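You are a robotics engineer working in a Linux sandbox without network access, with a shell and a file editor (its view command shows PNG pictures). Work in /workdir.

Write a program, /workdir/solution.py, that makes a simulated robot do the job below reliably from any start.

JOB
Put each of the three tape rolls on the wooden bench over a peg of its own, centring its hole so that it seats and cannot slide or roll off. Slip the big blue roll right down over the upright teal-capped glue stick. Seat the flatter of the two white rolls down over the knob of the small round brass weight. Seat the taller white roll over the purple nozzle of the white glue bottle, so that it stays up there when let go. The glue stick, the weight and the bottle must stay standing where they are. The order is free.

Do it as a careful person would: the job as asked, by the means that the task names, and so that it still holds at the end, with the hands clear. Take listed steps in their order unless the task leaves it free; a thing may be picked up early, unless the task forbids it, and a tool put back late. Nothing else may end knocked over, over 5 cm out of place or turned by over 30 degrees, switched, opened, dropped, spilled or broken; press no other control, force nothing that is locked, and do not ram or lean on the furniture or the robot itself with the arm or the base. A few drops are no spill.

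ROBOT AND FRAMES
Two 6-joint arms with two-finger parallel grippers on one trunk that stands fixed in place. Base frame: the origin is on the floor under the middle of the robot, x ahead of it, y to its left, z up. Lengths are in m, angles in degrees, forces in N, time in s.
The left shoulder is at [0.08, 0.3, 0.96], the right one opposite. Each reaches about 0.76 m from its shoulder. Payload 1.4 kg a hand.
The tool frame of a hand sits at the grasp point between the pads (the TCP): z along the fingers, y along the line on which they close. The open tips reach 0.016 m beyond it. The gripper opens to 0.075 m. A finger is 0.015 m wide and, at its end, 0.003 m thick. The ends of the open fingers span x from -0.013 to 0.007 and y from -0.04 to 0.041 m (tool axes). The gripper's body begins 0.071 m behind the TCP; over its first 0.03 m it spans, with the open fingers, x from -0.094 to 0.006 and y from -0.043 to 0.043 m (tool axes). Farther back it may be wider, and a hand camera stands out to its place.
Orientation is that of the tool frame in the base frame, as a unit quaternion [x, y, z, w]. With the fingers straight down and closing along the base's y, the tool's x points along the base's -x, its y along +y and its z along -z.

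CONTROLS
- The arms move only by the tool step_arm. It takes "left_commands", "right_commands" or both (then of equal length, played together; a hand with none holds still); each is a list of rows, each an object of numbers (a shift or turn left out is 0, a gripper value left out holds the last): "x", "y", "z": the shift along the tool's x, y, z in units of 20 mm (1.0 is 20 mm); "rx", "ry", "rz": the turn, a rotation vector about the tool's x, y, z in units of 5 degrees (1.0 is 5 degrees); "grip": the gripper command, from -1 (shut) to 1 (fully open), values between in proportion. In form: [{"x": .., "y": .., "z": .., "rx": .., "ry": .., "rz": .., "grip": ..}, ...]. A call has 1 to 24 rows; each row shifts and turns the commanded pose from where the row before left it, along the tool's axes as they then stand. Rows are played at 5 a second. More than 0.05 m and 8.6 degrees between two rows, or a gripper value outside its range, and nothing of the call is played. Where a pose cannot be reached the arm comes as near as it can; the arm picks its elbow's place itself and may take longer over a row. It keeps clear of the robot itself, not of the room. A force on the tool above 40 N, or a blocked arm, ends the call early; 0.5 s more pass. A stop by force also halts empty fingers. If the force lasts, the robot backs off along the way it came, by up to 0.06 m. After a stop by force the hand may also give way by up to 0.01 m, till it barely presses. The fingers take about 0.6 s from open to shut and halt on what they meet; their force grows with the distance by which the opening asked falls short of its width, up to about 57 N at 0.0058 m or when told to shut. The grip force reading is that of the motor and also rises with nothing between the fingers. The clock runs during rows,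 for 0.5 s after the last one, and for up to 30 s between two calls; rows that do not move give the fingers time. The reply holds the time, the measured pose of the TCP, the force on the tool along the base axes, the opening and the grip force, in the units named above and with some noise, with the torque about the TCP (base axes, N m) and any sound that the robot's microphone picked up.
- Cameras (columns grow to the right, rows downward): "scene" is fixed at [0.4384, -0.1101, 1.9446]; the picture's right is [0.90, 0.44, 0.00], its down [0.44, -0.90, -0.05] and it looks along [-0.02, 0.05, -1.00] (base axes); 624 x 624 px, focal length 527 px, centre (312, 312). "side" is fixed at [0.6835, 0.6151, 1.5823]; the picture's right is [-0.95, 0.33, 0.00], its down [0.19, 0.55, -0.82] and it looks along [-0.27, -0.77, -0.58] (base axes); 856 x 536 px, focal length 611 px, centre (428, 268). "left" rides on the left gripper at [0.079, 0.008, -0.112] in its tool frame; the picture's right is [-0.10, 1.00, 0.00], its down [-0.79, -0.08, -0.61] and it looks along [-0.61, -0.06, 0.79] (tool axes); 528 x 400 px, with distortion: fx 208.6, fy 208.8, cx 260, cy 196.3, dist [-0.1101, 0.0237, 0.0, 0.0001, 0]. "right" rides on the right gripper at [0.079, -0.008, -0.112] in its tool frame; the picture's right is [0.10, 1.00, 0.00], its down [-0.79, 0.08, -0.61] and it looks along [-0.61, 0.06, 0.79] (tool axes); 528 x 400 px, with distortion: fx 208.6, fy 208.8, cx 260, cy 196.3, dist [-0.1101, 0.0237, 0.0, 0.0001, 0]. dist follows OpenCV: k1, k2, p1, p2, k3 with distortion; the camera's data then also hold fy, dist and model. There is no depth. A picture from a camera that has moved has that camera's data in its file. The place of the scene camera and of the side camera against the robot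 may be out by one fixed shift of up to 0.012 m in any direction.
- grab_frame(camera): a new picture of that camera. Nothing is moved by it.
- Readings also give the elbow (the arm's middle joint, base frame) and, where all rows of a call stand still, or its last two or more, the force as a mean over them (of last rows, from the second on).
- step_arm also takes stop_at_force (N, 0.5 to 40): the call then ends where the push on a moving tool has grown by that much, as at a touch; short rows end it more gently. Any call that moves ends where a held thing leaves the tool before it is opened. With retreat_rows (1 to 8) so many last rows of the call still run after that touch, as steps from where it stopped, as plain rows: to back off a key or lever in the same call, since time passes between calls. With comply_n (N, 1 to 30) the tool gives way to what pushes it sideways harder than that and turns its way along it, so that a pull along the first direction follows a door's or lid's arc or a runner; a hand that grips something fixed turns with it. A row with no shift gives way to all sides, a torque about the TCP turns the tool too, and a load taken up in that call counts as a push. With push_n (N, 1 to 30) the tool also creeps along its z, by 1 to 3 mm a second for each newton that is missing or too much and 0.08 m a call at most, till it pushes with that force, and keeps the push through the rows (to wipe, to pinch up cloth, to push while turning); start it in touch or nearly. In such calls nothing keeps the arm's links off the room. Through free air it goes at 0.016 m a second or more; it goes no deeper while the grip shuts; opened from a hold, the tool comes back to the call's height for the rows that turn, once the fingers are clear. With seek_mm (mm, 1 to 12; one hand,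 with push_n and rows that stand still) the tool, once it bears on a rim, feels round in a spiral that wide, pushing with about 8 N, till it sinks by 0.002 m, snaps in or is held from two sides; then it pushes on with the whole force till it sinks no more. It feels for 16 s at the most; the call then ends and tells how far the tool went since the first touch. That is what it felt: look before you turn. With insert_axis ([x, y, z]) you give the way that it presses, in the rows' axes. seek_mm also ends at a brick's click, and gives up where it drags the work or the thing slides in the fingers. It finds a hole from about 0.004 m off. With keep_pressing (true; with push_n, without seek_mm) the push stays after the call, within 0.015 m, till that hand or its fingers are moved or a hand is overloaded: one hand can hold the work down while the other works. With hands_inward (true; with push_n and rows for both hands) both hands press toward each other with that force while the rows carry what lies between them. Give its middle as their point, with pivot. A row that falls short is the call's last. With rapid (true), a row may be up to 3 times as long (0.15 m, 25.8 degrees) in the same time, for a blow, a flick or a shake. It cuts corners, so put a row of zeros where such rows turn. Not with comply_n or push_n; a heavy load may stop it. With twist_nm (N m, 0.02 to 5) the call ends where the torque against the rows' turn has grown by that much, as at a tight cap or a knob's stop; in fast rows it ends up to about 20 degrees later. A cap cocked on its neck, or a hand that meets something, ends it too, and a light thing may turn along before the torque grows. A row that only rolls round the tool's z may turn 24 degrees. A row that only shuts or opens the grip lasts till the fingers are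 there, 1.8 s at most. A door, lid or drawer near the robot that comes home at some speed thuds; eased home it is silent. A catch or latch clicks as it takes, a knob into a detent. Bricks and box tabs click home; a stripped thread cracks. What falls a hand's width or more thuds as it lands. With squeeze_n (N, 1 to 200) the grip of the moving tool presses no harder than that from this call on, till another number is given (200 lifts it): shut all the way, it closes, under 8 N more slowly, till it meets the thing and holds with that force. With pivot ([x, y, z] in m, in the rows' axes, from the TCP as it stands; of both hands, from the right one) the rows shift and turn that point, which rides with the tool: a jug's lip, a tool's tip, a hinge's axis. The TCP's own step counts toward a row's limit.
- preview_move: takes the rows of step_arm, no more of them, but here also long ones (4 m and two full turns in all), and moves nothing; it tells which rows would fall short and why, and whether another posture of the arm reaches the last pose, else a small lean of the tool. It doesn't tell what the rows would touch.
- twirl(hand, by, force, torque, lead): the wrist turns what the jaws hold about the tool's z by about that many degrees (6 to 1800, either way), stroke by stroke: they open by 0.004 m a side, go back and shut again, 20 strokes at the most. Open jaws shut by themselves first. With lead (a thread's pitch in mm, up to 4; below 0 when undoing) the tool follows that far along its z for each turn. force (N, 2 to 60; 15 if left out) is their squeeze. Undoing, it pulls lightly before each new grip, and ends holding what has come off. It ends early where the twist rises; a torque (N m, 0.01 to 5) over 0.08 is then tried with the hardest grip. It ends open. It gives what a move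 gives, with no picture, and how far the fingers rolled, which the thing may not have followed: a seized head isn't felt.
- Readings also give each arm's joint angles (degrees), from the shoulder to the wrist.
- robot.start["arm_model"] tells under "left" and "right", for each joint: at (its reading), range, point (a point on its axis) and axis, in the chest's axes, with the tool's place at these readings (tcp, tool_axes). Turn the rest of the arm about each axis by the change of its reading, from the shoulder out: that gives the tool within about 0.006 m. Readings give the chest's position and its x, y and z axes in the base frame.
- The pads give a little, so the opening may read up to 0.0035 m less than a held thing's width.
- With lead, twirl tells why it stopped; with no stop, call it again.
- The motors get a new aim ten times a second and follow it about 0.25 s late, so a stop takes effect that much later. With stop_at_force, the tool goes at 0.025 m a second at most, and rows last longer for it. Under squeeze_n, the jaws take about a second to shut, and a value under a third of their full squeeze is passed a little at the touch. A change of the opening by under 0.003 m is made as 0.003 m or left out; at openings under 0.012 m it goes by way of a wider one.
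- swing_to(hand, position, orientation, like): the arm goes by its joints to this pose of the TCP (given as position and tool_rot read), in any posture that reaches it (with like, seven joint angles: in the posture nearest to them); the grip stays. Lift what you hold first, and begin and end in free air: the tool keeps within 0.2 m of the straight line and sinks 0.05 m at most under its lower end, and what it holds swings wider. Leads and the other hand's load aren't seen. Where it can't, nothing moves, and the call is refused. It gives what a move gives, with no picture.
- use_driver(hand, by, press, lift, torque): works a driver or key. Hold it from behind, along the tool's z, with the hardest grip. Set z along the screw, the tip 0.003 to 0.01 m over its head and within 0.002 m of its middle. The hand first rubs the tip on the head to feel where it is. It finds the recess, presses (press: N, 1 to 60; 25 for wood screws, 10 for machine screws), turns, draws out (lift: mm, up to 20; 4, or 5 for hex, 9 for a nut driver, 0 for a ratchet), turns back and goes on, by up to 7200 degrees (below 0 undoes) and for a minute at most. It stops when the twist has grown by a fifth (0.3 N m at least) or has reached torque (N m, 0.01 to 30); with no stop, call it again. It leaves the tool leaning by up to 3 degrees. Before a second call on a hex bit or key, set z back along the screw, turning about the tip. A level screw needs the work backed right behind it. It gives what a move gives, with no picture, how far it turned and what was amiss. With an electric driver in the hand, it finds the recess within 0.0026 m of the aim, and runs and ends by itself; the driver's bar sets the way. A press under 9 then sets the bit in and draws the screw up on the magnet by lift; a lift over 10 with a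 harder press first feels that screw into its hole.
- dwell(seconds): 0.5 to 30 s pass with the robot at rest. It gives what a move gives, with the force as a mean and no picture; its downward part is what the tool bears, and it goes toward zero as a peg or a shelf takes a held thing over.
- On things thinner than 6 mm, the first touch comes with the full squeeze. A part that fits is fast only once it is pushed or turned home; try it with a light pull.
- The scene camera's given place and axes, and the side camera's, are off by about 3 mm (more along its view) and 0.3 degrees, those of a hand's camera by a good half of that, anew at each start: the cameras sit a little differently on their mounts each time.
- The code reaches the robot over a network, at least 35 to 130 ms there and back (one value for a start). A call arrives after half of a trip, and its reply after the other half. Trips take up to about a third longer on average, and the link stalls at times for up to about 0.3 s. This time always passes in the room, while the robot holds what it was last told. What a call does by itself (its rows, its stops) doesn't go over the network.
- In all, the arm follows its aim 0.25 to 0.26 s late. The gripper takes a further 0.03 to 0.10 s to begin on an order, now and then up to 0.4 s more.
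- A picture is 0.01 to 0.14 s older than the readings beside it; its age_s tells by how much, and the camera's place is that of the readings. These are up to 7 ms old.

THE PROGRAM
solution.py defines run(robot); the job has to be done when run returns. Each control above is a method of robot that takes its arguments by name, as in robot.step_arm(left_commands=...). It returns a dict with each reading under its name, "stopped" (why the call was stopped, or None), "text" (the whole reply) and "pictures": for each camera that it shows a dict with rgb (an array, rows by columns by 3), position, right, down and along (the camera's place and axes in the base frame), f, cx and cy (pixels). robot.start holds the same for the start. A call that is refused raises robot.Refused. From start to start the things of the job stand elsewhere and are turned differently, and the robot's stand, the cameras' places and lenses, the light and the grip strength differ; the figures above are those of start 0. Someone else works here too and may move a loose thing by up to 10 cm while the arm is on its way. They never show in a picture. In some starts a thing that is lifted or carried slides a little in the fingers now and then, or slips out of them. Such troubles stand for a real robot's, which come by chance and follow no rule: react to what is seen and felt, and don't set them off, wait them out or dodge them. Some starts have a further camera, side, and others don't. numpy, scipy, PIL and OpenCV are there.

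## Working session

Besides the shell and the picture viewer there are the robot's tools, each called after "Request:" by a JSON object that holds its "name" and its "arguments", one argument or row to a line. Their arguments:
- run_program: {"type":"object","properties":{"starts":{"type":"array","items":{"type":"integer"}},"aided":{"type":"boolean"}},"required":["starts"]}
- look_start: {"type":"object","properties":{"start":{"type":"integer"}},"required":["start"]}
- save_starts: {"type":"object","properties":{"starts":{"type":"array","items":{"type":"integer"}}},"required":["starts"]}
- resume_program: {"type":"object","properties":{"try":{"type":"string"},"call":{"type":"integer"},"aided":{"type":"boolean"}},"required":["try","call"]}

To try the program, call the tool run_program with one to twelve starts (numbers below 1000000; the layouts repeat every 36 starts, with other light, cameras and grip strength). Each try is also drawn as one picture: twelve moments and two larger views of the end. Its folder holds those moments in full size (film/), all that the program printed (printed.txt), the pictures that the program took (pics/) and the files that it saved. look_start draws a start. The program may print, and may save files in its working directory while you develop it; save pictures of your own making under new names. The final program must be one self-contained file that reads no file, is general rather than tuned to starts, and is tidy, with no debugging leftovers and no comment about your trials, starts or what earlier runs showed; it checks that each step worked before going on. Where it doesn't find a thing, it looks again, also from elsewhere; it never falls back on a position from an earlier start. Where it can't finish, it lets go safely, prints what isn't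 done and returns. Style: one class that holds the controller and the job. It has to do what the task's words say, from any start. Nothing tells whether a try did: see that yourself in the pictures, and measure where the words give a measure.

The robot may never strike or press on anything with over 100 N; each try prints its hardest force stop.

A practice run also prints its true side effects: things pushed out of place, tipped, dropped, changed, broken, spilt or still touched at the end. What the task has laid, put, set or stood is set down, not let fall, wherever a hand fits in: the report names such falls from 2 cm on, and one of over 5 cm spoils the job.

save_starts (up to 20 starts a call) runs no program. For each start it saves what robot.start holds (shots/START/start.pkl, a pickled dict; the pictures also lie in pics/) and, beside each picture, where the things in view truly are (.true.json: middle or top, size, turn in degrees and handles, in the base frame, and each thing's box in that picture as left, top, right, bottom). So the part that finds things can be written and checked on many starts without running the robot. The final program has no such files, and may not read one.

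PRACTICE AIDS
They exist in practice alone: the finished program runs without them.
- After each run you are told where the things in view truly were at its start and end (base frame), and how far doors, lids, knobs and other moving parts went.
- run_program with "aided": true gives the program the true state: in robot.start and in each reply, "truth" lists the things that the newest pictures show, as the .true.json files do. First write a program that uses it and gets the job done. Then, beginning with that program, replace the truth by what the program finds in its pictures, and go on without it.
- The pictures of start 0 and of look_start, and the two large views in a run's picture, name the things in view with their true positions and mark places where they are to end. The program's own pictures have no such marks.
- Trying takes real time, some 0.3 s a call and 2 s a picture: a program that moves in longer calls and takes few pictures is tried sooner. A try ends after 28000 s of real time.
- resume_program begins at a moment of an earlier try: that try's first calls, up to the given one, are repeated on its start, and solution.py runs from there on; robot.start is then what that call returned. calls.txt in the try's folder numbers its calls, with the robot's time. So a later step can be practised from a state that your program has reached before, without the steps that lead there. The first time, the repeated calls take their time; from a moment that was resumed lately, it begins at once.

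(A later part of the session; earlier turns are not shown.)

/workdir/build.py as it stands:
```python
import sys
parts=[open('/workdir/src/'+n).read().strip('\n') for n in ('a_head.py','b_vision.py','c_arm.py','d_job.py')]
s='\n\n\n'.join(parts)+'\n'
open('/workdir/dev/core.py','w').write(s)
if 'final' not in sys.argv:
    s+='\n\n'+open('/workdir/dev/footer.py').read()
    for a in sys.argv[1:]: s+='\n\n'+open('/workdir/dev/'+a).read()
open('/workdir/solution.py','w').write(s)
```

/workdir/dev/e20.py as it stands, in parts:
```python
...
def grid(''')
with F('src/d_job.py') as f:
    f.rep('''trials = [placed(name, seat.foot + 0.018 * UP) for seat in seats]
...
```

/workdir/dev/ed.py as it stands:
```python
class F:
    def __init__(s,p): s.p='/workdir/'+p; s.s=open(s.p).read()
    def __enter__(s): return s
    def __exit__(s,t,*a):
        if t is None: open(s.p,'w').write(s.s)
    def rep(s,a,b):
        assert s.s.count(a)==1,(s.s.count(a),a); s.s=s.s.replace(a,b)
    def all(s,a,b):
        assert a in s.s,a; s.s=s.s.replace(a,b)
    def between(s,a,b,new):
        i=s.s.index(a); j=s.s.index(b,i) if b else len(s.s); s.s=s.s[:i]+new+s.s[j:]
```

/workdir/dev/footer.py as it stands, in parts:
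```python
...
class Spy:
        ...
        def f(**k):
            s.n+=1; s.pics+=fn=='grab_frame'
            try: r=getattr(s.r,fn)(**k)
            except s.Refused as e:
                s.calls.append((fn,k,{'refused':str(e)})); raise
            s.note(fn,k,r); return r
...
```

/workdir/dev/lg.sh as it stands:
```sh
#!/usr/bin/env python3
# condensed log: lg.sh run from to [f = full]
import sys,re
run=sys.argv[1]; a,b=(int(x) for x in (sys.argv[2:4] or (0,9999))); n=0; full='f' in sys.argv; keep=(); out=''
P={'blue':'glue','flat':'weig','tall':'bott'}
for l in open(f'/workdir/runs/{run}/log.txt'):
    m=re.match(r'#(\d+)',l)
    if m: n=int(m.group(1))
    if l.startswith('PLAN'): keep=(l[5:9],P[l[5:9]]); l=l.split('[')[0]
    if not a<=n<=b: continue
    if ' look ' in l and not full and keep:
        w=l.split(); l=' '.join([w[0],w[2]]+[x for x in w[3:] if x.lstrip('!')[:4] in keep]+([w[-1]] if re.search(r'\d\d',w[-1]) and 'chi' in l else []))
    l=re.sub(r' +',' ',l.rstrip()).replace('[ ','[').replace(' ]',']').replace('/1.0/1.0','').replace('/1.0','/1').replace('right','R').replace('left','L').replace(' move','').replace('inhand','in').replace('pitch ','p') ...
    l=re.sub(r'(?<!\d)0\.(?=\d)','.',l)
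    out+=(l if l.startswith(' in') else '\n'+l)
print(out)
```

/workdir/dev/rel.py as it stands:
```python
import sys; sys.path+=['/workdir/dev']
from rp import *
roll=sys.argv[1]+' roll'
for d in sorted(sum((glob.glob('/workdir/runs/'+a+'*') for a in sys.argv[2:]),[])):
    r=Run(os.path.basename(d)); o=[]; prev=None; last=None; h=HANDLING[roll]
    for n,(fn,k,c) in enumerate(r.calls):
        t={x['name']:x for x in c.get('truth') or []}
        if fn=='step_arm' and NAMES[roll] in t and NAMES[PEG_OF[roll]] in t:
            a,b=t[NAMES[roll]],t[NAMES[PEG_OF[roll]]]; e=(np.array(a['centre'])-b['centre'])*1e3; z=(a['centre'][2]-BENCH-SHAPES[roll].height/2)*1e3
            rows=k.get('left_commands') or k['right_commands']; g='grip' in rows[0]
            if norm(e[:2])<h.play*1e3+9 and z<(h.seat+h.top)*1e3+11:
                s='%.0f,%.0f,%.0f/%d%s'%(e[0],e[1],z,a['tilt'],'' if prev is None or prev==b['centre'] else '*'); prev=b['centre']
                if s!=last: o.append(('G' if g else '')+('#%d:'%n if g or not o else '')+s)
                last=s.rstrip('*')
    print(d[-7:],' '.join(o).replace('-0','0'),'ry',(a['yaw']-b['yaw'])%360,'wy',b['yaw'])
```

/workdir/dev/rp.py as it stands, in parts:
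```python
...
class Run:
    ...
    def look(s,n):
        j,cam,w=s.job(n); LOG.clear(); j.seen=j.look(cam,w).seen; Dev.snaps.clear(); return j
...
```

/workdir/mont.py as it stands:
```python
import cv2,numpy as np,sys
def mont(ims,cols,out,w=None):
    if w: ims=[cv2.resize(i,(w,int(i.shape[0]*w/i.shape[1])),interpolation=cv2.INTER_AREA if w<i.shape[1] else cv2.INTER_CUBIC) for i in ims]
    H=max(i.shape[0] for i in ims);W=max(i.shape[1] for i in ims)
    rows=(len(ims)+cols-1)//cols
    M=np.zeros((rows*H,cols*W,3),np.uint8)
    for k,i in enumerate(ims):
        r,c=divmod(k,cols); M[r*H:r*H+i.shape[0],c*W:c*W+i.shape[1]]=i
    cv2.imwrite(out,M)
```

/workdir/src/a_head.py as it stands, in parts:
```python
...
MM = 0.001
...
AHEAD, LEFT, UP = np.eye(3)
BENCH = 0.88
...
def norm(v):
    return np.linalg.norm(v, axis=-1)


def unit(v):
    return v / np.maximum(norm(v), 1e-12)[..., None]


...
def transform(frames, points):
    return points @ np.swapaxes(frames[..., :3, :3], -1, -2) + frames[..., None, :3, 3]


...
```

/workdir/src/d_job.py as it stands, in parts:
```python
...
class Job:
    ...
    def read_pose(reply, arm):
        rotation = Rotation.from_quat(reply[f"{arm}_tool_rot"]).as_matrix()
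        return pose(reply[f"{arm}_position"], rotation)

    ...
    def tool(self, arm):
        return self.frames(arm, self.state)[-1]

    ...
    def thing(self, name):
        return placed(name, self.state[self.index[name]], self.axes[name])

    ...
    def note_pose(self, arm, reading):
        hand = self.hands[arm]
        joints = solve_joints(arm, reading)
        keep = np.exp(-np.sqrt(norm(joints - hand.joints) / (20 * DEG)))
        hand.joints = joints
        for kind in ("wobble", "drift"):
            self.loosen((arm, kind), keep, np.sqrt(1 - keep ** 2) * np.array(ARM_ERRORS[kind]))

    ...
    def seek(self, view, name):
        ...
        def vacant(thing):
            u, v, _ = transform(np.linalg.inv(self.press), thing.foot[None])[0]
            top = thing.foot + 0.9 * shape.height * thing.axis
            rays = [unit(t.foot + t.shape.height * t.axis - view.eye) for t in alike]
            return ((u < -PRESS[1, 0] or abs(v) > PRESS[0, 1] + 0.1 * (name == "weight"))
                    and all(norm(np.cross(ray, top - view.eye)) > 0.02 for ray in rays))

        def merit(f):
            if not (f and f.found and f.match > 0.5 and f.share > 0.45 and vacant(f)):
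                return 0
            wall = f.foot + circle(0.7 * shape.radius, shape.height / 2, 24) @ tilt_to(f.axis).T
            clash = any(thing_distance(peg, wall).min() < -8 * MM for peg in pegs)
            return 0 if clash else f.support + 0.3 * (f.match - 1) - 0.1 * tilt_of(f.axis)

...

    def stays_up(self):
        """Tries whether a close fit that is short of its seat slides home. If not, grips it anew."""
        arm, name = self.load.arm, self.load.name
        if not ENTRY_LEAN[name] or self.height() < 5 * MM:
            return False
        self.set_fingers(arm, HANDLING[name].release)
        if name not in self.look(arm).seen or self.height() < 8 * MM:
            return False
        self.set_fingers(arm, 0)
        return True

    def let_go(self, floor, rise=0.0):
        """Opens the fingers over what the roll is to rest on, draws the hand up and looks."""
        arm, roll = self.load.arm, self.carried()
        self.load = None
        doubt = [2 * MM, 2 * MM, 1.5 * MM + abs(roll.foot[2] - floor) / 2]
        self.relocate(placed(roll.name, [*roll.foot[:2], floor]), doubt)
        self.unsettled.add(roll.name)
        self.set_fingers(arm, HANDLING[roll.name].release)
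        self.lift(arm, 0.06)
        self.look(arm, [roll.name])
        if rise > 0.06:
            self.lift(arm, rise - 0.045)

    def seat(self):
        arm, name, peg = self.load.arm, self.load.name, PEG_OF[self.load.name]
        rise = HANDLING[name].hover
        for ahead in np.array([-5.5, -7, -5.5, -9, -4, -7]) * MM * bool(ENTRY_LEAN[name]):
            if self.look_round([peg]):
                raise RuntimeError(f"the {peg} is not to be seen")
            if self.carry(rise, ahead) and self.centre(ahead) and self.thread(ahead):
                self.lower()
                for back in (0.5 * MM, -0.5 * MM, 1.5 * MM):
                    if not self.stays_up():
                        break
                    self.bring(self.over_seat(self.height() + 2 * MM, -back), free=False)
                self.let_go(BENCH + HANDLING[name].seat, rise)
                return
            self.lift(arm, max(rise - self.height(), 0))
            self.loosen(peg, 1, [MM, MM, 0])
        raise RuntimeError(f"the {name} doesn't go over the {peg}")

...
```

Request:
{"name": "run_program", "arguments": {
  "starts": [69,70,71,72,73,74],
  "aided": true
}}

```text
start 69: the program ran to its end; ended at 206 s after 107 calls; force stops 0; side effects: none; picture: runs/022_start69/film.png
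truly, at the start (base frame, m): masking tape middle [0.432, 0.236, 0.892], turned 13.0 degrees; glue stick middle [0.638, 0.21, 0.928], turned -31.0 degrees; narrow tape roll middle [0.463, 0.072, 0.886], turned -6.0 degrees; brass paper weight middle [0.579, 0.066, 0.902], turned 148.0 degrees; medium tape roll middle [0.509, -0.064, 0.892], turned 119.0 degrees; glue bottle middle [0.551, -0.192, 0.967], turned -156.0 degrees; right press bench drawer middle [0.608, 0.233, 0.741], slid to 0.0 (shut 0.0, open 0.385); light pad middle [0.61, 0.61, 0.888], turned -90.0 degrees
truly, at the end (base frame, m): masking tape middle [0.64, 0.215, 0.893], turned 27.0 degrees; glue stick middle [0.638, 0.21, 0.928], turned -31.0 degrees; narrow tape roll middle [0.577, 0.066, 0.907], turned 1.0 degrees; brass paper weight middle [0.579, 0.066, 0.902], turned 148.0 degrees; medium tape roll middle [0.55, -0.193, 1.042], turned 111.0 degrees; glue bottle middle [0.551, -0.192, 0.967], turned -156.0 degrees
truly, parts that move: right press bench drawer slides from 0 (shut) to 385 (open) mm: 0 at the start, 0 to 0 on the way, 0 at the end; screw press platen slides from 0 (shut) to 60 (open) mm: 0 at the start, 0 to 0 on the way, 0 at the end; screw press bar turns from 0 (shut) to 200 (open) degrees: 0 at the start, 0 to 0 on the way, 0 at the end
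Setback: the flat roll has left the fingers.
  at call 69 seat
calls 107 pics 39 t 205.5 real 205

start 70: the program ran to its end; ended at 187 s after 103 calls; force stops 0; side effects: none; picture: runs/022_start70/film.png
truly, at the start (base frame, m): masking tape middle [0.458, 0.195, 0.892], turned 126.0 degrees; glue stick middle [0.573, 0.117, 0.928], turned 23.0 degrees; narrow tape roll middle [0.459, 0.053, 0.886], turned -79.0 degrees; brass paper weight middle [0.59, -0.057, 0.902], turned -104.0 degrees; medium tape roll middle [0.486, -0.126, 0.892], turned 89.0 degrees; glue bottle middle [0.613, -0.138, 0.967], turned 161.0 degrees; light pad middle [0.61, 0.51, 0.888], turned -90.0 degrees; right press bench drawer middle [0.608, 0.133, 0.741], slid to 0.0 (shut 0.0, open 0.385)
truly, at the end (base frame, m): masking tape middle [0.57, 0.112, 0.892], turned 111.0 degrees; glue stick middle [0.573, 0.117, 0.928], turned 23.0 degrees; narrow tape roll middle [0.589, -0.057, 0.907], turned -86.0 degrees; brass paper weight middle [0.59, -0.057, 0.902], turned -104.0 degrees; medium tape roll middle [0.611, -0.138, 1.042], turned 100.0 degrees; glue bottle middle [0.613, -0.138, 0.967], turned 161.0 degrees; light pad middle [0.61, 0.51, 0.888], turned -90.0 degrees
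truly, parts that move: right press bench drawer slides from 0 (shut) to 385 (open) mm: 0 at the start, 0 to 0 on the way, 0 at the end; screw press platen slides from 0 (shut) to 60 (open) mm: 0 at the start, 0 to 0 on the way, 0 at the end; screw press bar turns from 0 (shut) to 200 (open) degrees: 0 at the start, 0 to 0 on the way, 0 at the end
calls 103 pics 37 t 187.1 real 192

start 71: the program ran to its end; ended at 229 s after 114 calls; force stops 0; side effects: none; picture: runs/022_start71/film.png
truly, at the start (base frame, m): masking tape middle [0.48, 0.34, 0.892], turned -127.0 degrees; glue stick middle [0.652, 0.128, 0.928], turned -17.0 degrees; narrow tape roll middle [0.468, 0.004, 0.886], turned -78.0 degrees; brass paper weight middle [0.569, -0.001, 0.902], turned -69.0 degrees; medium tape roll middle [0.452, -0.165, 0.892], turned -62.0 degrees; glue bottle middle [0.541, -0.181, 0.967], turned -25.0 degrees; light pad key middle [0.52, 0.762, 0.897], slid to -0.0 (shut 0.0, open 0.002); light pad middle [0.61, 0.61, 0.888], turned -90.0 degrees; heat press dial middle [0.455, 0.96, 0.92], turned to 0.0 degrees (shut 0.0, open 180.0); right press bench drawer middle [0.608, 0.233, 0.741], slid to 0.0 (shut 0.0, open 0.385)
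truly, at the end (base frame, m): masking tape middle [0.639, 0.129, 0.892], turned 95.0 degrees; glue stick middle [0.652, 0.128, 0.928], turned -17.0 degrees; narrow tape roll middle [0.568, -0.002, 0.907], turned -70.0 degrees; brass paper weight middle [0.569, -0.001, 0.902], turned -69.0 degrees; medium tape roll middle [0.541, -0.181, 1.042], turned -67.0 degrees; glue bottle middle [0.541, -0.181, 0.967], turned -24.0 degrees
truly, parts that move: light pad key slides from 0 (shut) to 2 (open) mm: -0 at the start, -0 to -0 on the way, -0 at the end; heat press dial turns from 0 (shut) to 180 (open) degrees: 0 at the start, 0 to 0 on the way, 0 at the end; right press bench drawer slides from 0 (shut) to 385 (open) mm: 0 at the start, 0 to 0 on the way, 0 at the end; screw press platen slides from 0 (shut) to 60 (open) mm: 0 at the start, 0 to 0 on the way, 0 at the end; screw press bar turns from 0 (shut) to 200 (open) degrees: 0 at the start, 0 to 0 on the way, 0 at the end
Setback: the blue roll has left the fingers.
  at call 21 seat
calls 114 pics 42 t 228.8 real 247

start 72: the program ran to its end; ended at 262 s after 139 calls; force stops 0; side effects: none; picture: runs/022_start72/film.png
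truly, at the start (base frame, m): masking tape middle [0.434, 0.201, 0.892], turned -97.0 degrees; glue stick middle [0.624, -0.039, 0.928], turned 58.0 degrees; narrow tape roll middle [0.475, -0.113, 0.886], turned 153.0 degrees; brass paper weight middle [0.602, -0.145, 0.902], turned 36.0 degrees; medium tape roll middle [0.424, -0.218, 0.892], turned -21.0 degrees; glue bottle middle [0.525, -0.321, 0.967], turned 108.0 degrees; light pad middle [0.61, 0.46, 0.888], turned -90.0 degrees; light pad key middle [0.52, 0.612, 0.897], slid to -0.0 (shut 0.0, open 0.002); right press bench drawer middle [0.608, 0.083, 0.741], slid to 0.0 (shut 0.0, open 0.385)
truly, at the end (base frame, m): masking tape middle [0.62, -0.036, 0.892], turned -124.0 degrees; glue stick middle [0.624, -0.039, 0.928], turned 58.0 degrees; narrow tape roll middle [0.601, -0.146, 0.907], turned 147.0 degrees; brass paper weight middle [0.602, -0.145, 0.902], turned 37.0 degrees; medium tape roll middle [0.528, -0.32, 1.042], turned -37.0 degrees; glue bottle middle [0.525, -0.321, 0.967], turned 108.0 degrees; light pad middle [0.61, 0.46, 0.888], turned -90.0 degrees; light pad key middle [0.52, 0.612, 0.897], slid to -0.0 (shut 0.0, open 0.002)
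truly, parts that move: light pad key slides from 0 (shut) to 2 (open) mm: -0 at the start, -0 to -0 on the way, -0 at the end; right press bench drawer slides from 0 (shut) to 385 (open) mm: 0 at the start, 0 to 0 on the way, 0 at the end; screw press platen slides from 0 (shut) to 60 (open) mm: 0 at the start, 0 to 0 on the way, 0 at the end; screw press bar turns from 0 (shut) to 200 (open) degrees: 0 at the start, 0 to 0 on the way, 0 at the end
calls 139 pics 50 t 262.1 real 280

start 73: the program ran to its end; ended at 206 s after 106 calls; force stops 0; side effects: none; picture: runs/022_start73/film.png
truly, at the start (base frame, m): masking tape middle [0.584, 0.168, 0.892], turned -74.0 degrees; glue stick middle [0.503, 0.063, 0.928], turned 82.0 degrees; narrow tape roll middle [0.43, 0.001, 0.886], turned 130.0 degrees; brass paper weight middle [0.5, -0.088, 0.902], turned -64.0 degrees; medium tape roll middle [0.482, -0.198, 0.892], turned -46.0 degrees; glue bottle middle [0.659, -0.162, 0.967], turned -142.0 degrees; light pad middle [0.61, 0.51, 0.888], turned -90.0 degrees; right press bench drawer middle [0.608, 0.133, 0.741], slid to 0.0 (shut 0.0, open 0.385); light pad key middle [0.52, 0.662, 0.897], slid to -0.0 (shut 0.0, open 0.002)
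truly, at the end (base frame, m): masking tape middle [0.504, 0.069, 0.892], turned -85.0 degrees; glue stick middle [0.503, 0.063, 0.928], turned 82.0 degrees; narrow tape roll middle [0.499, -0.089, 0.907], turned 115.0 degrees; brass paper weight middle [0.5, -0.088, 0.902], turned -64.0 degrees; medium tape roll middle [0.659, -0.162, 1.042], turned -37.0 degrees; glue bottle middle [0.659, -0.162, 0.967], turned -142.0 degrees; light pad middle [0.61, 0.51, 0.888], turned -90.0 degrees
truly, parts that move: right press bench drawer slides from 0 (shut) to 385 (open) mm: 0 at the start, 0 to 0 on the way, 0 at the end; light pad key slides from 0 (shut) to 2 (open) mm: -0 at the start, -0 to -0 on the way, -0 at the end; screw press platen slides from 0 (shut) to 60 (open) mm: 0 at the start, 0 to 0 on the way, 0 at the end; screw press bar turns from 0 (shut) to 200 (open) degrees: 0 at the start, 0 to 0 on the way, 0 at the end
calls 106 pics 37 t 205.8 real 205

start 74: the program ran to its end; ended at 440 s after 203 calls; force stops 0; side effects: none; picture: runs/022_start74/film.png
truly, at the start (base frame, m): masking tape middle [0.537, 0.153, 0.892], turned -75.0 degrees; glue stick middle [0.487, 0.056, 0.928], turned -94.0 degrees; narrow tape roll middle [0.446, -0.127, 0.886], turned -170.0 degrees; brass paper weight middle [0.55, -0.05, 0.902], turned -94.0 degrees; medium tape roll middle [0.468, -0.229, 0.892], turned -132.0 degrees; glue bottle middle [0.494, -0.317, 0.967], turned 53.0 degrees; light pad middle [0.56, 0.46, 0.888], turned -90.0 degrees; light pad key middle [0.47, 0.612, 0.897], slid to -0.0 (shut 0.0, open 0.002); right press bench drawer middle [0.558, 0.083, 0.741], slid to 0.0 (shut 0.0, open 0.385)
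truly, at the end (base frame, m): masking tape middle [0.486, 0.063, 0.892], turned -87.0 degrees; glue stick middle [0.487, 0.056, 0.928], turned -94.0 degrees; narrow tape roll middle [0.541, -0.05, 0.925], turned -162.0 degrees; brass paper weight middle [0.55, -0.05, 0.902], turned -94.0 degrees; medium tape roll middle [0.494, -0.316, 1.042], turned -114.0 degrees; glue bottle middle [0.494, -0.317, 0.967], turned 53.0 degrees; light pad middle [0.56, 0.46, 0.888], turned -90.0 degrees; light pad key middle [0.47, 0.612, 0.897], slid to -0.0 (shut 0.0, open 0.002)
truly, parts that move: light pad key slides from 0 (shut) to 2 (open) mm: -0 at the start, -0 to -0 on the way, -0 at the end; right press bench drawer slides from 0 (shut) to 385 (open) mm: 0 at the start, 0 to 0 on the way, 0 at the end; screw press platen slides from 0 (shut) to 60 (open) mm: 0 at the start, 0 to 0 on the way, 0 at the end; screw press bar turns from 0 (shut) to 200 (open) degrees: 0 at the start, 0 to 0 on the way, 0 at the end
Setback: the flat roll doesn't lie as it did.
  at call 91 pick
Setback: the flat roll is not to be seen.
  at call 114 pick
Setback: the flat roll is not to be seen.
  at call 141 pick
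Setback: the flat roll is not to be seen.
  at call 162 pick
Not done: the flat roll is not on the weight.
calls 203 pics 102 t 440.2 real 504
```

```bash
cd /workdir && export OMP_NUM_THREADS=1 && python3 build.py; python3 dev/lg.sh 022_start69 65 73 | cut -c1-170; echo; python3 dev/rel.py flat 022 | cut -c1-700;  python3 dev/lg.sh 022_start74 54 120 | grep -v "^#[0-9]* [LR] [0-9]* \[" | grep -v STEP | cut -c1-150
```

```text
#65 grip L {'grip': -1.0} .0508
#66 L 2 [.8 -.6 2.6] off [.8 .9 1.7]
#67 grip L {'grip': .7600000000000002} .0658
#68 L !weig:.62/.4/.7 flat:.76/.0/1 in [15. -0. 16.7] p63.7 s.0 t16.7 rel [-5.5 2.5 40.8] err [-7. 4.7 19.2] [-5. 2.9 -.2]
#69 grip L {'grip': -1.0} .0
FAILED seat
STEP lift
#70 L 6 [0. 0. 40.] off [.9 -.5 -3.]
STEP park
#72 L 22 [-300.4 225.3 99.4] off [-.7 -.8 .2]
#73 scene !weig:.62/.4/1 !flat:.16/.5/.6

start69 #56:-6,3,53/13 -1,1,41/12 -1,1,43/12 G#63:-1,1,41/15 -1,1,45/11 G#67:-2,0,21/0 ry 213.0 wy 148.0
start70 #57:-8,5,51/13 -7,5,53/13 -5,4,51/12 -5,3,51/13 -1,1,41/12 -1,1,42/12 G#68:-1,0,21/0 ry 18.0 wy -104.0
start71 #74:-5,5,52/13 -6,3,52/13 -1,1,41/12 G#79:-1,-1,21/0 ry 359.0 wy -69.0
start72 #26:-6,-2,53/13 -1,0,40/12 -2,-1,43/11 G#34:-1,-1,41/16 -2,-1,44/11 G#38:-2,-1,41/18 G#40:-2,-1,42/18 -2,-1,43/12 G#42:-2,-1,41/19 G#85:-2,-1,42/19 -7,-2,50/11 0,0,39/10 0,0,26/2 0,0,24/1 1,-2,23/0 0,-1,24/2 -1,-2,23/0 0,-1,23/2 -1,-1,22/0 G#103:-1,-1,21/0 ry 110.0 wy 37.0
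start73 #26:-5,-3,54/13 -1,0,41/12 -2,-1,44/11 G#33:-2,-1,41/17 -1,0,48/11 G#37:-1,-1,21/0 ry 179.0 wy -64.0
start74 #58:-6,-3,52/13 -1,0,40/12 -1,-1,43/11 G#65:-1,0,41/15 -2,0,43/11 G#69:-2,0,41/17 -5,-1,45/10 -9,0,39/52 ry 292.0 wy -94.0

#54 R weig:.99/1/.7 flat:.87/.9/.9 in [5.8 -0. 18.9] p33.0 s-.0 t14.7 rel [-65.1 -33.7 66.2] err [.1 -6.3 -.4] [.5 -5.9 -.3]
#56 R weig:.91 flat:.95/.8/.9 in [5.8 -0. 18.9] p33.0 s-.0 t14.7 rel [-5.5 -1.1 69.1] err [-.4 -6.7 .5] [.5 -5.9 -.3]
#59 R weig:.91/.8/.8 flat:.91/.9/.9 in [5.8 -0. 18.9] p33.0 s-.0 t12.7 rel [-5. -2.3 52.8] err [.2 -5.8 .3] [.4 -5.9 -.3]
#61 grip R {'grip': .7600000000000002} .0657
#62 R weig:.89/1/.6 flat:.83/.9/1 in [5.8 -0. 18.9] p33.0 s-.0 t11.7 rel [-.2 .1 40.9] err [.1 -6.3 .3] [.4 -5.8 -.3]
#63 grip R {'grip': -1.0} .0508
#65 grip R {'grip': .7600000000000002} .0657
#66 R weig:.75/1/.7 flat:.86/.9/1 in [6.4 -0. 21.1] p29.5 s.0 t14.8 rel [.2 .3 41.7] err [.2 -6.2 .1] [.4 -5.8 -.3]
#67 grip R {'grip': -1.0} .0508
#69 grip R {'grip': .7600000000000002} .066
#70 R weig:.79/.8/.6 flat:.85/.9/1 in [6.2 -0. 24.7] p22.5 s.0 t18.4 rel [2.7 1.6 41.8] err [3.4 -5.1 .1] [.4 -5.8 -.3]
#71 grip R {'grip': -1.0} .0508
#73 grip R {'grip': .7600000000000002} .066
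#75 R weig:.76/1/.7
#77 scene !weig:.58/.1/.6
#78 s!flat:.39/.3/1 weig:.81/.3/.8
#79 L !weig:.72/.5/.7
#80 R !flat:.28/.7/.6 weig:.83/.5/.7 2,10,1,1,0,0,1
#82 R flat:.09/.5/.4 !weig:.42/.7/.8
PLAN flat roll L cost 12.8 p37 heading -106 .6s
#84 grip L {'grip': .8666666666666669} .0696
#87 L !flat:.44/.5/.5 !weig:.59/.1/.8
#88 scene
#89 s!flat:.34/.3/1 !weig:.27/.9/1
#90 L !flat:.43/.4/.6 !weig:.57/.1/.8
#91 R flat:.78 weig:.87/.5/.7 0,10,0,1,6,1,0,1
FAILED pick
#95 scene flat:.96 !weig:.59/.3/.4
#96 sflat:.88/.7/1 weig:.85/1/.7
PLAN flat roll L cost 10.5 p44 heading -100 .7s
#97 grip L {'grip': .8666666666666669} .0696
#100 L weig:.83/.8/.6 1,10,0,3,1
#101 scene
#102 sflat:.86/.7/1 weig:.89/1/.7
#104 L weig:.88/.9/.6
#105 scene
#106 s!flat:.39/.7/1 weig:.86/1/.7
#107 L !flat:.47/.5/.5 weig:.85/.9/.6
#108 R flat:.79/.8/.5 weig:1.00/1/.5 1,12,1,1,3,0,1,1
#110 L !flat:.53/.5/.5 weig:.77/.6/.6
#111 scene
#112 s!flat:.56/.2/.4 weig:.90/1/.7
#113 L !flat:.25 weig:.78/.6/.6 0,79,0,17,10,2
#114 R weig:1.00/1/.3 0,11,1,1,2,1,1
FAILED pick
#118 scene !weig:.71/.0/.5
#119 s!flat:.33/.3/1 weig:.92/1/.7
#120 L !flat:.61/1/.6 weig:.93/.8/.7
```

```bash
cd /workdir && export OMP_NUM_THREADS=1 && cat > dev/e21.py <<'E'
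import sys; sys.path+=['/workdir/dev']
from ed import *
with F('src/d_job.py') as f:
    f.between('''    def stays_up(self''','''    def let_go(''','')
    f.between('''                for back in (0.5''','''                self.let_go(BENCH + H''','')
    f.rep('''            if not (f and f.found and f.match > 0.5 and f.share > 0.45 and vacant(f)):
''','''            if not (f and f.found and f.match > (0.3 if f.support > 0.85 else 0.5)
                    and f.share > 0.45 and vacant(f)):
''')
E
python3 dev/e21.py && python3 build.py
```

```text
(no output)
```

Request:
{"name": "run_program", "arguments": {
  "starts": [224,260,296,332,368,404,440,476],
  "aided": true
}}

```text
start 224: the program ran to its end; ended at 192 s after 87 calls; force stops 0; side effects: none; picture: runs/023_start224/film.png
truly, at the start (base frame, m): masking tape middle [0.686, 0.238, 0.892], turned 136.0 degrees; glue stick middle [0.729, 0.054, 0.928], turned -180.0 degrees; narrow tape roll middle [0.552, -0.097, 0.886], turned -107.0 degrees; brass paper weight middle [0.743, -0.013, 0.902], turned 108.0 degrees; medium tape roll middle [0.542, -0.259, 0.892], turned 36.0 degrees; glue bottle middle [0.758, -0.222, 0.967], turned 125.0 degrees; light pad middle [0.71, 0.51, 0.888], turned -90.0 degrees; right press bench drawer middle [0.708, 0.133, 0.741], slid to 0.0 (shut 0.0, open 0.385); light pad key middle [0.62, 0.662, 0.897], slid to -0.0 (shut 0.0, open 0.002)
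truly, at the end (base frame, m): masking tape middle [0.71, 0.064, 0.892], turned 129.0 degrees; glue stick middle [0.728, 0.055, 0.928], turned -179.0 degrees; narrow tape roll middle [0.614, -0.068, 0.886], turned -161.0 degrees; brass paper weight middle [0.743, -0.013, 0.902], turned 108.0 degrees; medium tape roll middle [0.759, -0.222, 1.042], turned 57.0 degrees; glue bottle middle [0.758, -0.222, 0.967], turned 125.0 degrees
truly, parts that move: right press bench drawer slides from 0 (shut) to 385 (open) mm: 0 at the start, 0 to 0 on the way, 0 at the end; light pad key slides from 0 (shut) to 2 (open) mm: -0 at the start, -0 to -0 on the way, -0 at the end; screw press platen slides from 0 (shut) to 60 (open) mm: 0 at the start, 0 to 0 on the way, 0 at the end; screw press bar turns from 0 (shut) to 200 (open) degrees: 0 at the start, 0 to 0 on the way, 0 at the end
Setback: the right arm was stopped: stopped in row 1 (right hand): the held thing left the tool; the commanded pose is now the measured one.
  at call 19 pick
Not done: the flat roll is not on the weight.
calls 87 pics 28 t 192.1 real 255

start 260: the program ran to its end; ended at 208 s after 102 calls; force stops 0; side effects: none; picture: runs/023_start260/film.png
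truly, at the start (base frame, m): masking tape middle [0.686, 0.238, 0.892], turned 136.0 degrees; glue stick middle [0.729, 0.054, 0.928], turned -180.0 degrees; narrow tape roll middle [0.552, -0.097, 0.886], turned -107.0 degrees; brass paper weight middle [0.743, -0.013, 0.902], turned 108.0 degrees; medium tape roll middle [0.542, -0.259, 0.892], turned 36.0 degrees; glue bottle middle [0.758, -0.222, 0.967], turned 125.0 degrees; light pad middle [0.71, 0.51, 0.888], turned -90.0 degrees; right press bench drawer middle [0.708, 0.133, 0.741], slid to 0.0 (shut 0.0, open 0.385); light pad key middle [0.62, 0.662, 0.897], slid to -0.0 (shut 0.0, open 0.002)
truly, at the end (base frame, m): masking tape middle [0.706, 0.069, 0.892], turned 121.0 degrees; glue stick middle [0.727, 0.055, 0.928], turned 179.0 degrees; narrow tape roll middle [0.744, -0.013, 0.907], turned -106.0 degrees; brass paper weight middle [0.743, -0.013, 0.902], turned 108.0 degrees; medium tape roll middle [0.757, -0.224, 1.042], turned 58.0 degrees; glue bottle middle [0.758, -0.222, 0.967], turned 124.0 degrees
truly, parts that move: right press bench drawer slides from 0 (shut) to 385 (open) mm: 0 at the start, 0 to 0 on the way, 0 at the end; light pad key slides from 0 (shut) to 2 (open) mm: -0 at the start, -0 to -0 on the way, -0 at the end; screw press platen slides from 0 (shut) to 60 (open) mm: 0 at the start, 0 to 0 on the way, 0 at the end; screw press bar turns from 0 (shut) to 200 (open) degrees: 0 at the start, 0 to 0 on the way, 0 at the end
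calls 102 pics 35 t 207.5 real 256

start 296: the program ran to its end; ended at 229 s after 125 calls; force stops 0; side effects: none; picture: runs/023_start296/film.png
truly, at the start (base frame, m): masking tape middle [0.686, 0.238, 0.892], turned 136.0 degrees; glue stick middle [0.729, 0.054, 0.928], turned -180.0 degrees; narrow tape roll middle [0.552, -0.097, 0.886], turned -107.0 degrees; brass paper weight middle [0.743, -0.013, 0.902], turned 108.0 degrees; medium tape roll middle [0.542, -0.259, 0.892], turned 36.0 degrees; glue bottle middle [0.758, -0.222, 0.967], turned 125.0 degrees; light pad middle [0.71, 0.51, 0.888], turned -90.0 degrees; right press bench drawer middle [0.708, 0.133, 0.741], slid to 0.0 (shut 0.0, open 0.385); light pad key middle [0.62, 0.662, 0.897], slid to -0.0 (shut 0.0, open 0.002)
truly, at the end (base frame, m): masking tape middle [0.714, 0.067, 0.892], turned 123.0 degrees; glue stick middle [0.729, 0.054, 0.928], turned -180.0 degrees; narrow tape roll middle [0.744, -0.013, 0.907], turned -107.0 degrees; brass paper weight middle [0.743, -0.013, 0.902], turned 108.0 degrees; medium tape roll middle [0.758, -0.222, 1.042], turned 58.0 degrees; glue bottle middle [0.758, -0.222, 0.967], turned 124.0 degrees
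truly, parts that move: right press bench drawer slides from 0 (shut) to 385 (open) mm: 0 at the start, 0 to 0 on the way, 0 at the end; light pad key slides from 0 (shut) to 2 (open) mm: -0 at the start, -0 to -0 on the way, -0 at the end; screw press platen slides from 0 (shut) to 60 (open) mm: 0 at the start, 0 to 0 on the way, 0 at the end; screw press bar turns from 0 (shut) to 200 (open) degrees: 0 at the start, 0 to 0 on the way, 0 at the end
calls 125 pics 42 t 229.1 real 279

start 332: the program ran to its end; ended at 214 s after 107 calls; force stops 0; side effects: none; picture: runs/023_start332/film.png
truly, at the start (base frame, m): masking tape middle [0.686, 0.238, 0.892], turned 136.0 degrees; glue stick middle [0.729, 0.054, 0.928], turned -180.0 degrees; narrow tape roll middle [0.552, -0.097, 0.886], turned -107.0 degrees; brass paper weight middle [0.743, -0.013, 0.902], turned 108.0 degrees; medium tape roll middle [0.542, -0.259, 0.892], turned 36.0 degrees; glue bottle middle [0.758, -0.222, 0.967], turned 125.0 degrees; light pad middle [0.71, 0.51, 0.888], turned -90.0 degrees; right press bench drawer middle [0.708, 0.133, 0.741], slid to 0.0 (shut 0.0, open 0.385); light pad key middle [0.62, 0.662, 0.897], slid to -0.0 (shut 0.0, open 0.002)
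truly, at the end (base frame, m): masking tape middle [0.71, 0.066, 0.892], turned 128.0 degrees; glue stick middle [0.729, 0.054, 0.928], turned -180.0 degrees; narrow tape roll middle [0.742, -0.014, 0.907], turned -107.0 degrees; brass paper weight middle [0.742, -0.013, 0.902], turned 108.0 degrees; medium tape roll middle [0.757, -0.222, 1.042], turned 58.0 degrees; glue bottle middle [0.758, -0.222, 0.967], turned 125.0 degrees
truly, parts that move: right press bench drawer slides from 0 (shut) to 385 (open) mm: 0 at the start, 0 to 0 on the way, 0 at the end; light pad key slides from 0 (shut) to 2 (open) mm: -0 at the start, -0 to -0 on the way, -0 at the end; screw press platen slides from 0 (shut) to 60 (open) mm: 0 at the start, 0 to 0 on the way, 0 at the end; screw press bar turns from 0 (shut) to 200 (open) degrees: 0 at the start, 0 to 0 on the way, 0 at the end
calls 107 pics 34 t 213.6 real 250

start 368: the program ran to its end; ended at 332 s after 162 calls; force stops 0; side effects: none; picture: runs/023_start368/film.png
truly, at the start (base frame, m): masking tape middle [0.686, 0.238, 0.892], turned 136.0 degrees; glue stick middle [0.729, 0.054, 0.928], turned -180.0 degrees; narrow tape roll middle [0.552, -0.097, 0.886], turned -107.0 degrees; brass paper weight middle [0.743, -0.013, 0.902], turned 108.0 degrees; medium tape roll middle [0.542, -0.259, 0.892], turned 36.0 degrees; glue bottle middle [0.758, -0.222, 0.967], turned 125.0 degrees; light pad middle [0.71, 0.51, 0.888], turned -90.0 degrees; right press bench drawer middle [0.708, 0.133, 0.741], slid to 0.0 (shut 0.0, open 0.385); light pad key middle [0.62, 0.662, 0.897], slid to -0.0 (shut 0.0, open 0.002)
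truly, at the end (base frame, m): masking tape middle [0.701, 0.07, 0.892], turned 131.0 degrees; glue stick middle [0.724, 0.058, 0.928], turned -177.0 degrees; narrow tape roll middle [0.743, -0.013, 0.907], turned -149.0 degrees; brass paper weight middle [0.743, -0.013, 0.902], turned 108.0 degrees; medium tape roll middle [0.758, -0.222, 1.042], turned 58.0 degrees; glue bottle middle [0.758, -0.222, 0.967], turned 125.0 degrees
truly, parts that move: right press bench drawer slides from 0 (shut) to 385 (open) mm: 0 at the start, 0 to 0 on the way, 0 at the end; light pad key slides from 0 (shut) to 2 (open) mm: -0 at the start, -0 to -0 on the way, -0 at the end; screw press platen slides from 0 (shut) to 60 (open) mm: 0 at the start, 0 to 0 on the way, 0 at the end; screw press bar turns from 0 (shut) to 200 (open) degrees: 0 at the start, 0 to 0 on the way, 0 at the end
Setback: the fingers missed the flat roll.
  at call 20 pick
Setback: the fingers missed the flat roll.
  at call 37 pick
calls 162 pics 54 t 332.2 real 396

start 404: the program ran to its end; ended at 218 s after 105 calls; force stops 0; side effects: none; picture: runs/023_start404/film.png
truly, at the start (base frame, m): masking tape middle [0.686, 0.238, 0.892], turned 136.0 degrees; glue stick middle [0.729, 0.054, 0.928], turned -180.0 degrees; narrow tape roll middle [0.552, -0.097, 0.886], turned -107.0 degrees; brass paper weight middle [0.743, -0.013, 0.902], turned 108.0 degrees; medium tape roll middle [0.542, -0.259, 0.892], turned 36.0 degrees; glue bottle middle [0.758, -0.222, 0.967], turned 125.0 degrees; light pad middle [0.71, 0.51, 0.888], turned -90.0 degrees; right press bench drawer middle [0.708, 0.133, 0.741], slid to 0.0 (shut 0.0, open 0.385); light pad key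 middle [0.62, 0.662, 0.897], slid to -0.0 (shut 0.0, open 0.002)
truly, at the end (base frame, m): masking tape middle [0.71, 0.069, 0.892], turned 132.0 degrees; glue stick middle [0.729, 0.054, 0.928], turned -180.0 degrees; narrow tape roll middle [0.743, -0.013, 0.907], turned -107.0 degrees; brass paper weight middle [0.743, -0.013, 0.902], turned 108.0 degrees; medium tape roll middle [0.758, -0.223, 1.042], turned 57.0 degrees; glue bottle middle [0.758, -0.222, 0.967], turned 124.0 degrees
truly, parts that move: right press bench drawer slides from 0 (shut) to 385 (open) mm: 0 at the start, 0 to 0 on the way, 0 at the end; light pad key slides from 0 (shut) to 2 (open) mm: -0 at the start, -0 to -0 on the way, -0 at the end; screw press platen slides from 0 (shut) to 60 (open) mm: 0 at the start, 0 to 0 on the way, 0 at the end; screw press bar turns from 0 (shut) to 200 (open) degrees: 0 at the start, 0 to 0 on the way, 0 at the end
calls 105 pics 35 t 218.1 real 268

start 440: the program ran to its end; ended at 427 s after 203 calls; force stops 0; side effects: none; picture: runs/023_start440/film.png
truly, at the start (base frame, m): masking tape middle [0.686, 0.238, 0.892], turned 136.0 degrees; glue stick middle [0.729, 0.054, 0.928], turned -180.0 degrees; narrow tape roll middle [0.552, -0.097, 0.886], turned -107.0 degrees; brass paper weight middle [0.743, -0.013, 0.902], turned 108.0 degrees; medium tape roll middle [0.542, -0.259, 0.892], turned 36.0 degrees; glue bottle middle [0.758, -0.222, 0.967], turned 125.0 degrees; light pad middle [0.71, 0.51, 0.888], turned -90.0 degrees; right press bench drawer middle [0.708, 0.133, 0.741], slid to 0.0 (shut 0.0, open 0.385); light pad key middle [0.62, 0.662, 0.897], slid to -0.0 (shut 0.0, open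 0.002)
truly, at the end (base frame, m): masking tape middle [0.707, 0.065, 0.892], turned 129.0 degrees; glue stick middle [0.729, 0.054, 0.928], turned -180.0 degrees; narrow tape roll middle [0.745, -0.013, 0.907], turned -58.0 degrees; brass paper weight middle [0.743, -0.013, 0.902], turned 108.0 degrees; medium tape roll middle [0.758, -0.221, 1.042], turned 57.0 degrees; glue bottle middle [0.758, -0.222, 0.967], turned 125.0 degrees
truly, parts that move: right press bench drawer slides from 0 (shut) to 385 (open) mm: 0 at the start, 0 to 0 on the way, 0 at the end; light pad key slides from 0 (shut) to 2 (open) mm: -0 at the start, -0 to -0 on the way, -0 at the end; screw press platen slides from 0 (shut) to 60 (open) mm: 0 at the start, 0 to 0 on the way, 0 at the end; screw press bar turns from 0 (shut) to 200 (open) degrees: 0 at the start, 0 to 0 on the way, 0 at the end
Setback: the flat roll doesn't go over the weight.
  at call 56 seat
Setback: the fingers missed the flat roll.
  at call 79 pick
Setback: the fingers missed the flat roll.
  at call 92 pick
calls 203 pics 79 t 427.2 real 525

start 476: the program ran to its end; ended at 227 s after 121 calls; force stops 0; side effects: none; picture: runs/023_start476/film.png
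truly, at the start (base frame, m): masking tape middle [0.686, 0.238, 0.892], turned 136.0 degrees; glue stick middle [0.729, 0.054, 0.928], turned -180.0 degrees; narrow tape roll middle [0.552, -0.097, 0.886], turned -107.0 degrees; brass paper weight middle [0.743, -0.013, 0.902], turned 108.0 degrees; medium tape roll middle [0.542, -0.259, 0.892], turned 36.0 degrees; glue bottle middle [0.758, -0.222, 0.967], turned 125.0 degrees; light pad middle [0.71, 0.51, 0.888], turned -90.0 degrees; right press bench drawer middle [0.708, 0.133, 0.741], slid to 0.0 (shut 0.0, open 0.385); light pad key middle [0.62, 0.662, 0.897], slid to -0.0 (shut 0.0, open 0.002)
truly, at the end (base frame, m): masking tape middle [0.707, 0.069, 0.892], turned 130.0 degrees; glue stick middle [0.726, 0.056, 0.928], turned -178.0 degrees; narrow tape roll middle [0.745, -0.012, 0.907], turned -106.0 degrees; brass paper weight middle [0.743, -0.013, 0.902], turned 108.0 degrees; medium tape roll middle [0.758, -0.222, 1.042], turned 58.0 degrees; glue bottle middle [0.758, -0.222, 0.967], turned 124.0 degrees
truly, parts that move: right press bench drawer slides from 0 (shut) to 385 (open) mm: 0 at the start, 0 to 0 on the way, 0 at the end; light pad key slides from 0 (shut) to 2 (open) mm: -0 at the start, -0 to -0 on the way, -0 at the end; screw press platen slides from 0 (shut) to 60 (open) mm: 0 at the start, 0 to 0 on the way, 0 at the end; screw press bar turns from 0 (shut) to 200 (open) degrees: 0 at the start, 0 to 0 on the way, 0 at the end
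calls 121 pics 46 t 226.6 real 272
```

```bash
cd /workdir && export OMP_NUM_THREADS=1 && python3 dev/rel.py flat 023 | cut -c1-600; cat > dev/w9.py <<'E'
import sys; sys.path+=['/workdir/dev']
from rp import *
for d in sorted(sum([glob.glob('/workdir/runs/%s*'%a) for a in sys.argv[1:]],[])):
    r=Run(os.path.basename(d))
    def tr(n):
        for m in range(n,-1,-1):
            for x in r.calls[m][2].get('truth') or []:
                if x['name']=='narrow tape roll': return np.array(x['centre'])
    for n,(fn,k,c) in enumerate(r.calls):
        if fn!='step_arm': continue
        arm='left' if 'left_commands' in k else 'right'
        if k[arm+'_commands'][0].get('grip')!=-1: continue
        m=max(x for x in r.snaps if x<n); j=r.look(m); j.note_pose(arm,j.read_pose(r.calls[n-1][2],arm)); T=j.tool(arm)
        if 'flat roll' not in j.axes: continue
        f=j.thing('flat roll').foot
        if norm(f-T[:3,3])>.04: continue
        a=unit(T[:3,2]*[1,1,0]); tips=transform(T,np.array([(-4,0,16),(6,0,16)])*MM)-f
        if (tips@a).max()>0.002: continue
        print(os.path.basename(d),n,'tips ahead',tips@a*1e3,'z',tips[:,2]*1e3,'side %.1f'%(tips[0]@np.cross(UP,a)*1e3),'open',c[arm+'_gripper_width'],'moved %.1f'%((tr(n)-tr(n-1))@a*1e3))
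E
python3 dev/w9.py 021 023 017_start8 020
```

```text
tart224  ry 91.0 wy 108.0
tart260 #26:-6,-3,50/6 0,0,38/5 G#29:1,0,21/0 ry 146.0 wy 108.0
tart296 #28:-5,-3,46/6 -5,-2,48/7 -5,-2,50/7 -7,-2,48/6 -7,-2,44/7 -9,-3,46/6 -6,-2,55/7 -7,-3,50/7 0,0,36/6 G#53:1,0,21/0 ry 145.0 wy 108.0
tart332 #26:-6,-2,44/6 -5,-2,49/7 -6,-3,46/6 -7,-3,50/6 0,0,40/5 -1,0,40/3 -1,0,41/5 0,-1,41/6* 0,0,43/6 0,-1,43/8 G#37:0,-1,21/0 ry 145.0 wy 108.0
tart368 #61:-8,-3,49/9 -7,-2,53/9 0,0,38/3 G#65:0,0,21/0 ry 103.0 wy 108.0
tart404 #30:-7,-3,48/6 -6,-2,48/6 -6,-2,47/6 -6,-2,52/7 0,0,38/3 G#36:0,0,21/0 ry 145.0 wy 108.0
tart440 #117:-7,-3,49/9 -8,-4,46/8 -7,-3,50/8 0,0,42/7 -8,-4,44/7 0,0,39/6 G#136:2,0,21/0 ry 194.0 wy 108.0
tart476 #27:-7,-3,51/6 0,0,38/6 G#30:2,1,21/0 ry 146.0 wy 108.0
021_start116 17 tips ahead [ 0.6 -4.4] z [11.1  2.4] side -0.4 open 0.0506 moved 0.0
021_start152 18 tips ahead [ 1.2 -3.7] z [11.4  2.7] side 0.4 open 0.0505 moved -0.4
021_start188 17 tips ahead [ 1.7 -3.3] z [10.7  2.1] side 0.5 open 0.0507 moved 0.0
021_start224 17 tips ahead [-0.3 -5.3] z [9.9 1.3] side 0.6 open 0.0506 moved 0.4
023_start224 19 tips ahead [-2.9 -7.3] z [13.6  4.7] side 0.3 open 0.0394 moved 68.4
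023_start260 17 tips ahead [-1.9 -6.3] z [14.  5.] side 0.3 open 0.0505 moved 0.6
023_start296 19 tips ahead [-2.5 -6.9] z [15.5  6.6] side -1.3 open 0.0506 moved 0.0
023_start332 17 tips ahead [-2.6 -6.9] z [15.1  6.1] side -0.7 open 0.0505 moved 0.0
023_start368 19 tips ahead [-2.1 -6.5] z [14.6  5.6] side -0.7 open 0.0 moved 33.8
023_start368 36 tips ahead [-1.5 -5.9] z [15.  6.] side 0.6 open 0.0 moved 23.5
023_start368 52 tips ahead [-0.9 -5.6] z [15.   6.2] side 0.4 open 0.0505 moved 1.0
023_start404 21 tips ahead [-2.6 -7. ] z [13.4  4.4] side 0.2 open 0.0504 moved 0.0
023_start440 20 tips ahead [-2.7 -7.2] z [13.4  4.4] side 0.7 open 0.0504 moved 0.0
023_start440 78 tips ahead [-2.2 -6.7] z [15.2  6.2] side 0.5 open 0.0 moved 23.2
023_start440 91 tips ahead [-2.2 -6.7] z [14.2  5.3] side -0.3 open 0.0 moved 26.9
023_start440 108 tips ahead [-1.7 -6.4] z [15.1  6.2] side 0.9 open 0.0504 moved 0.0
023_start476 18 tips ahead [-1.9 -6.3] z [14.6  5.6] side -0.7 open 0.0506 moved -0.4
```

```bash
cd /workdir && export OMP_NUM_THREADS=1 && python3 dev/lg.sh 023_start440 20 44 | grep -v STEP | cut -c1-150;  python3 dev/lg.sh 023_start296 26 52 | grep -v STEP | cut -c1-150
```

```text
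#20 grip R {'grip': -1.0} .0504
#21 R 5 [0. 0. 35.] off [-1.2 -.3 -2.9]
#22 R weig:.91/.9/1 flat:.71/.8/1 in [18.3 0. 30.7] p60.8 s-.0 t7.2 rel [-188.8 -82.6 21.3] err [12.1 -1.6 -11.8] [10.6 -3.8 -0.]
#23 scene weig:.76/.9/1
#24 R 14 [128. 2.1 41.] off [.1 .9 2.2]
#25 R weig:.98 flat:.58/.9/1 in [18.3 0. 30.7] p60.8 s-.0 t16.6 rel [-68.5 -25.9 68.6] err [14.2 -2.4 -10.8] [10.3 -3.8 -0.]
#26 R 8 [67.6 -3.1 -2.3] off [-.2 -.3 2.1]
#27 R weig:.98 flat:.57/.2/1 in [18.3 0. 30.7] p60.8 s-.0 t16.2 rel [-5.4 -1.9 68.2] err [14.1 -1.5 -10.2] [10. -3.9 -0.]
#28 R 2 [.8 -.2 -8.6] off [-.1 -.3 1.9]
#29 R 2 [.1 .7 -8.] off [.4 -.7 -1.4]
#30 R weig:.98 !flat:.44/.5/1 in [18.3 0. 30.7] p60.8 s-.0 t14.5 rel [-4.9 -1.5 51.] err [13.6 -1.9 -11.3] [9.9 -3.9 -0.]
#31 R 2 [0. 0. 15.1] off [.9 1.1 -9.8]
#32 scene !weig:.59/1/.3
#33 sweig:.77/.9/.5
#34 R weig:.97 !flat:.50/.3/1 in [18.3 0. 30.7] p60.8 s-.0 t15.9 rel [-3.9 -.5 56.8] err [12.4 -.8 -11.6] [8.8 -3.6 -0.]
#35 R 2 [0. 0. 9.3] off [-.6 -1. -3.5]
#36 scene
#37 sweig:.76/.9/.6
#38 R weig:.99/.9/1 !flat:.46/.2/1 in [18.3 0. 30.7] p60.8 s-.0 t16.7 rel [-3.7 -1.9 63.4] err [12.7 -1.9 -11.] [9. -3.4 -0.]
#39 R 1 [0. 0. 2.8] off [-.9 -.7 -1.2]
#40 scene
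#41 sweig:.75/.8/.6
#42 R weig:.98 !flat:.48/.2/1 in [18.3 0. 30.7] p60.8 s-.0 t16.9 rel [-4.2 -2.7 65.1] err [13.2 -1.6 -10.3] [9.1 -3.3 -0.]
#43 R 1 [0. 0. 1.1] off [.7 .4 1.9]
#44 scene

#26 R weig:.75 flat:.85/.9/1 in [9.9 0. 24.8] p64.3 s-.0 t8.7 rel [-4.1 -3. 67.9] err [8.2 -2.3 -.3] [8.1 -2. -0.]
#27 R 2 [0. 1.1 -9.6] off [1. -.5 -.9]
#28 R 1 [-1. .8 -5.] off [-.7 -1. -5.1]
#29 R 1 [.7 1.1 5.1] off [.1 -.2 -3.2]
#30 R 1 [-.1 .2 3.1] off [.3 -.4 -1.5]
#31 R weig:.79 flat:.93/.8/1 in [9.9 0. 24.8] p64.3 s-.0 t6.6 rel [-5.1 -2.4 48.8] err [7.7 -2.5 -1.3] [8.4 -1.9 -0.]
#32 R 1 [.1 .2 2.7] off [-.2 -.7 -2.6]
#33 R !weig:.57 flat:.89/.9/1 in [9.9 0. 24.8] p64.3 s-.0 t6.6 rel [-5.3 -2.6 49.3] err [7.5 -2.6 -.9] [8.4 -1.7 -0.]
#34 R 2 [0. 0. 15.7] off [-2.6 -.1 -3.]
#35 scene
#36 sweig:1.00/.9/.5
#37 R weig:.71 flat:.85/.8/1 in [9.9 0. 24.8] p64.3 s-.0 t8.2 rel [-6.9 -3.5 62.6] err [3.9 -2.6 -1.6] [4.6 -1.8 -.1]
#38 R 3 [.6 .5 2.3] off [-1.1 1.3 -2.5]
#39 R weig:.96 flat:.79/.8/1 in [9.9 0. 24.8] p64.3 s-.0 t8.1 rel [-7.2 -2.4 63.6] err [4.4 -2.4 .3] [4.4 -1.8 -.1]
#40 R 2 [1. -.6 -11.5] off [1.2 .3 8.6]
#41 R 2 [-1.2 -.3 -8.5] off [.7 -.3 -2.9]
#42 R 1 [-.8 .3 3.] off [-.4 -.6 -6.9]
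#43 R 1 [.5 .6 6.9] off [-1.6 -.1 6.]
#44 R weig:.93 flat:.83/.8/1 in [9.9 0. 24.8] p64.3 s-.0 t7.2 rel [-7.7 -2.5 57.8] err [4.9 -1.6 -.4] [4.3 -1.8 -.1]
#45 R 1 [1.3 -.6 -6.] off [.1 .9 4.5]
#46 R 1 [-0. -.8 -4.5] off [-1.3 .8 -5.1]
#47 R 1 [1.3 -.7 5.1] off [1.2 2.2 3.]
#48 R 1 [-1.2 -2.2 -3.] off [1.4 1.2 4.3]
#49 R weig:.97/.9/1 flat:.89/.9/1 in [9.9 0. 24.8] p64.3 s-.0 t7.3 rel [-5. -1.7 56.1] err [4.6 -1.7 -.1] [4.2 -1.7 -.1]
#50 R 1 [-1.6 -.4 -4.3] off [.3 -.5 -1.7]
#51 R weig:.90/.9/1 flat:.90/.9/1 in [9.9 0. 24.8] p64.3 s-.0 t6.9 rel [-6.1 -2.8 50.4] err [4.5 -1.8 .1] [4.3 -1.7 -.1]
#52 R 8 [8.1 .2 -14.] off [-.3 -.5 .8]
```

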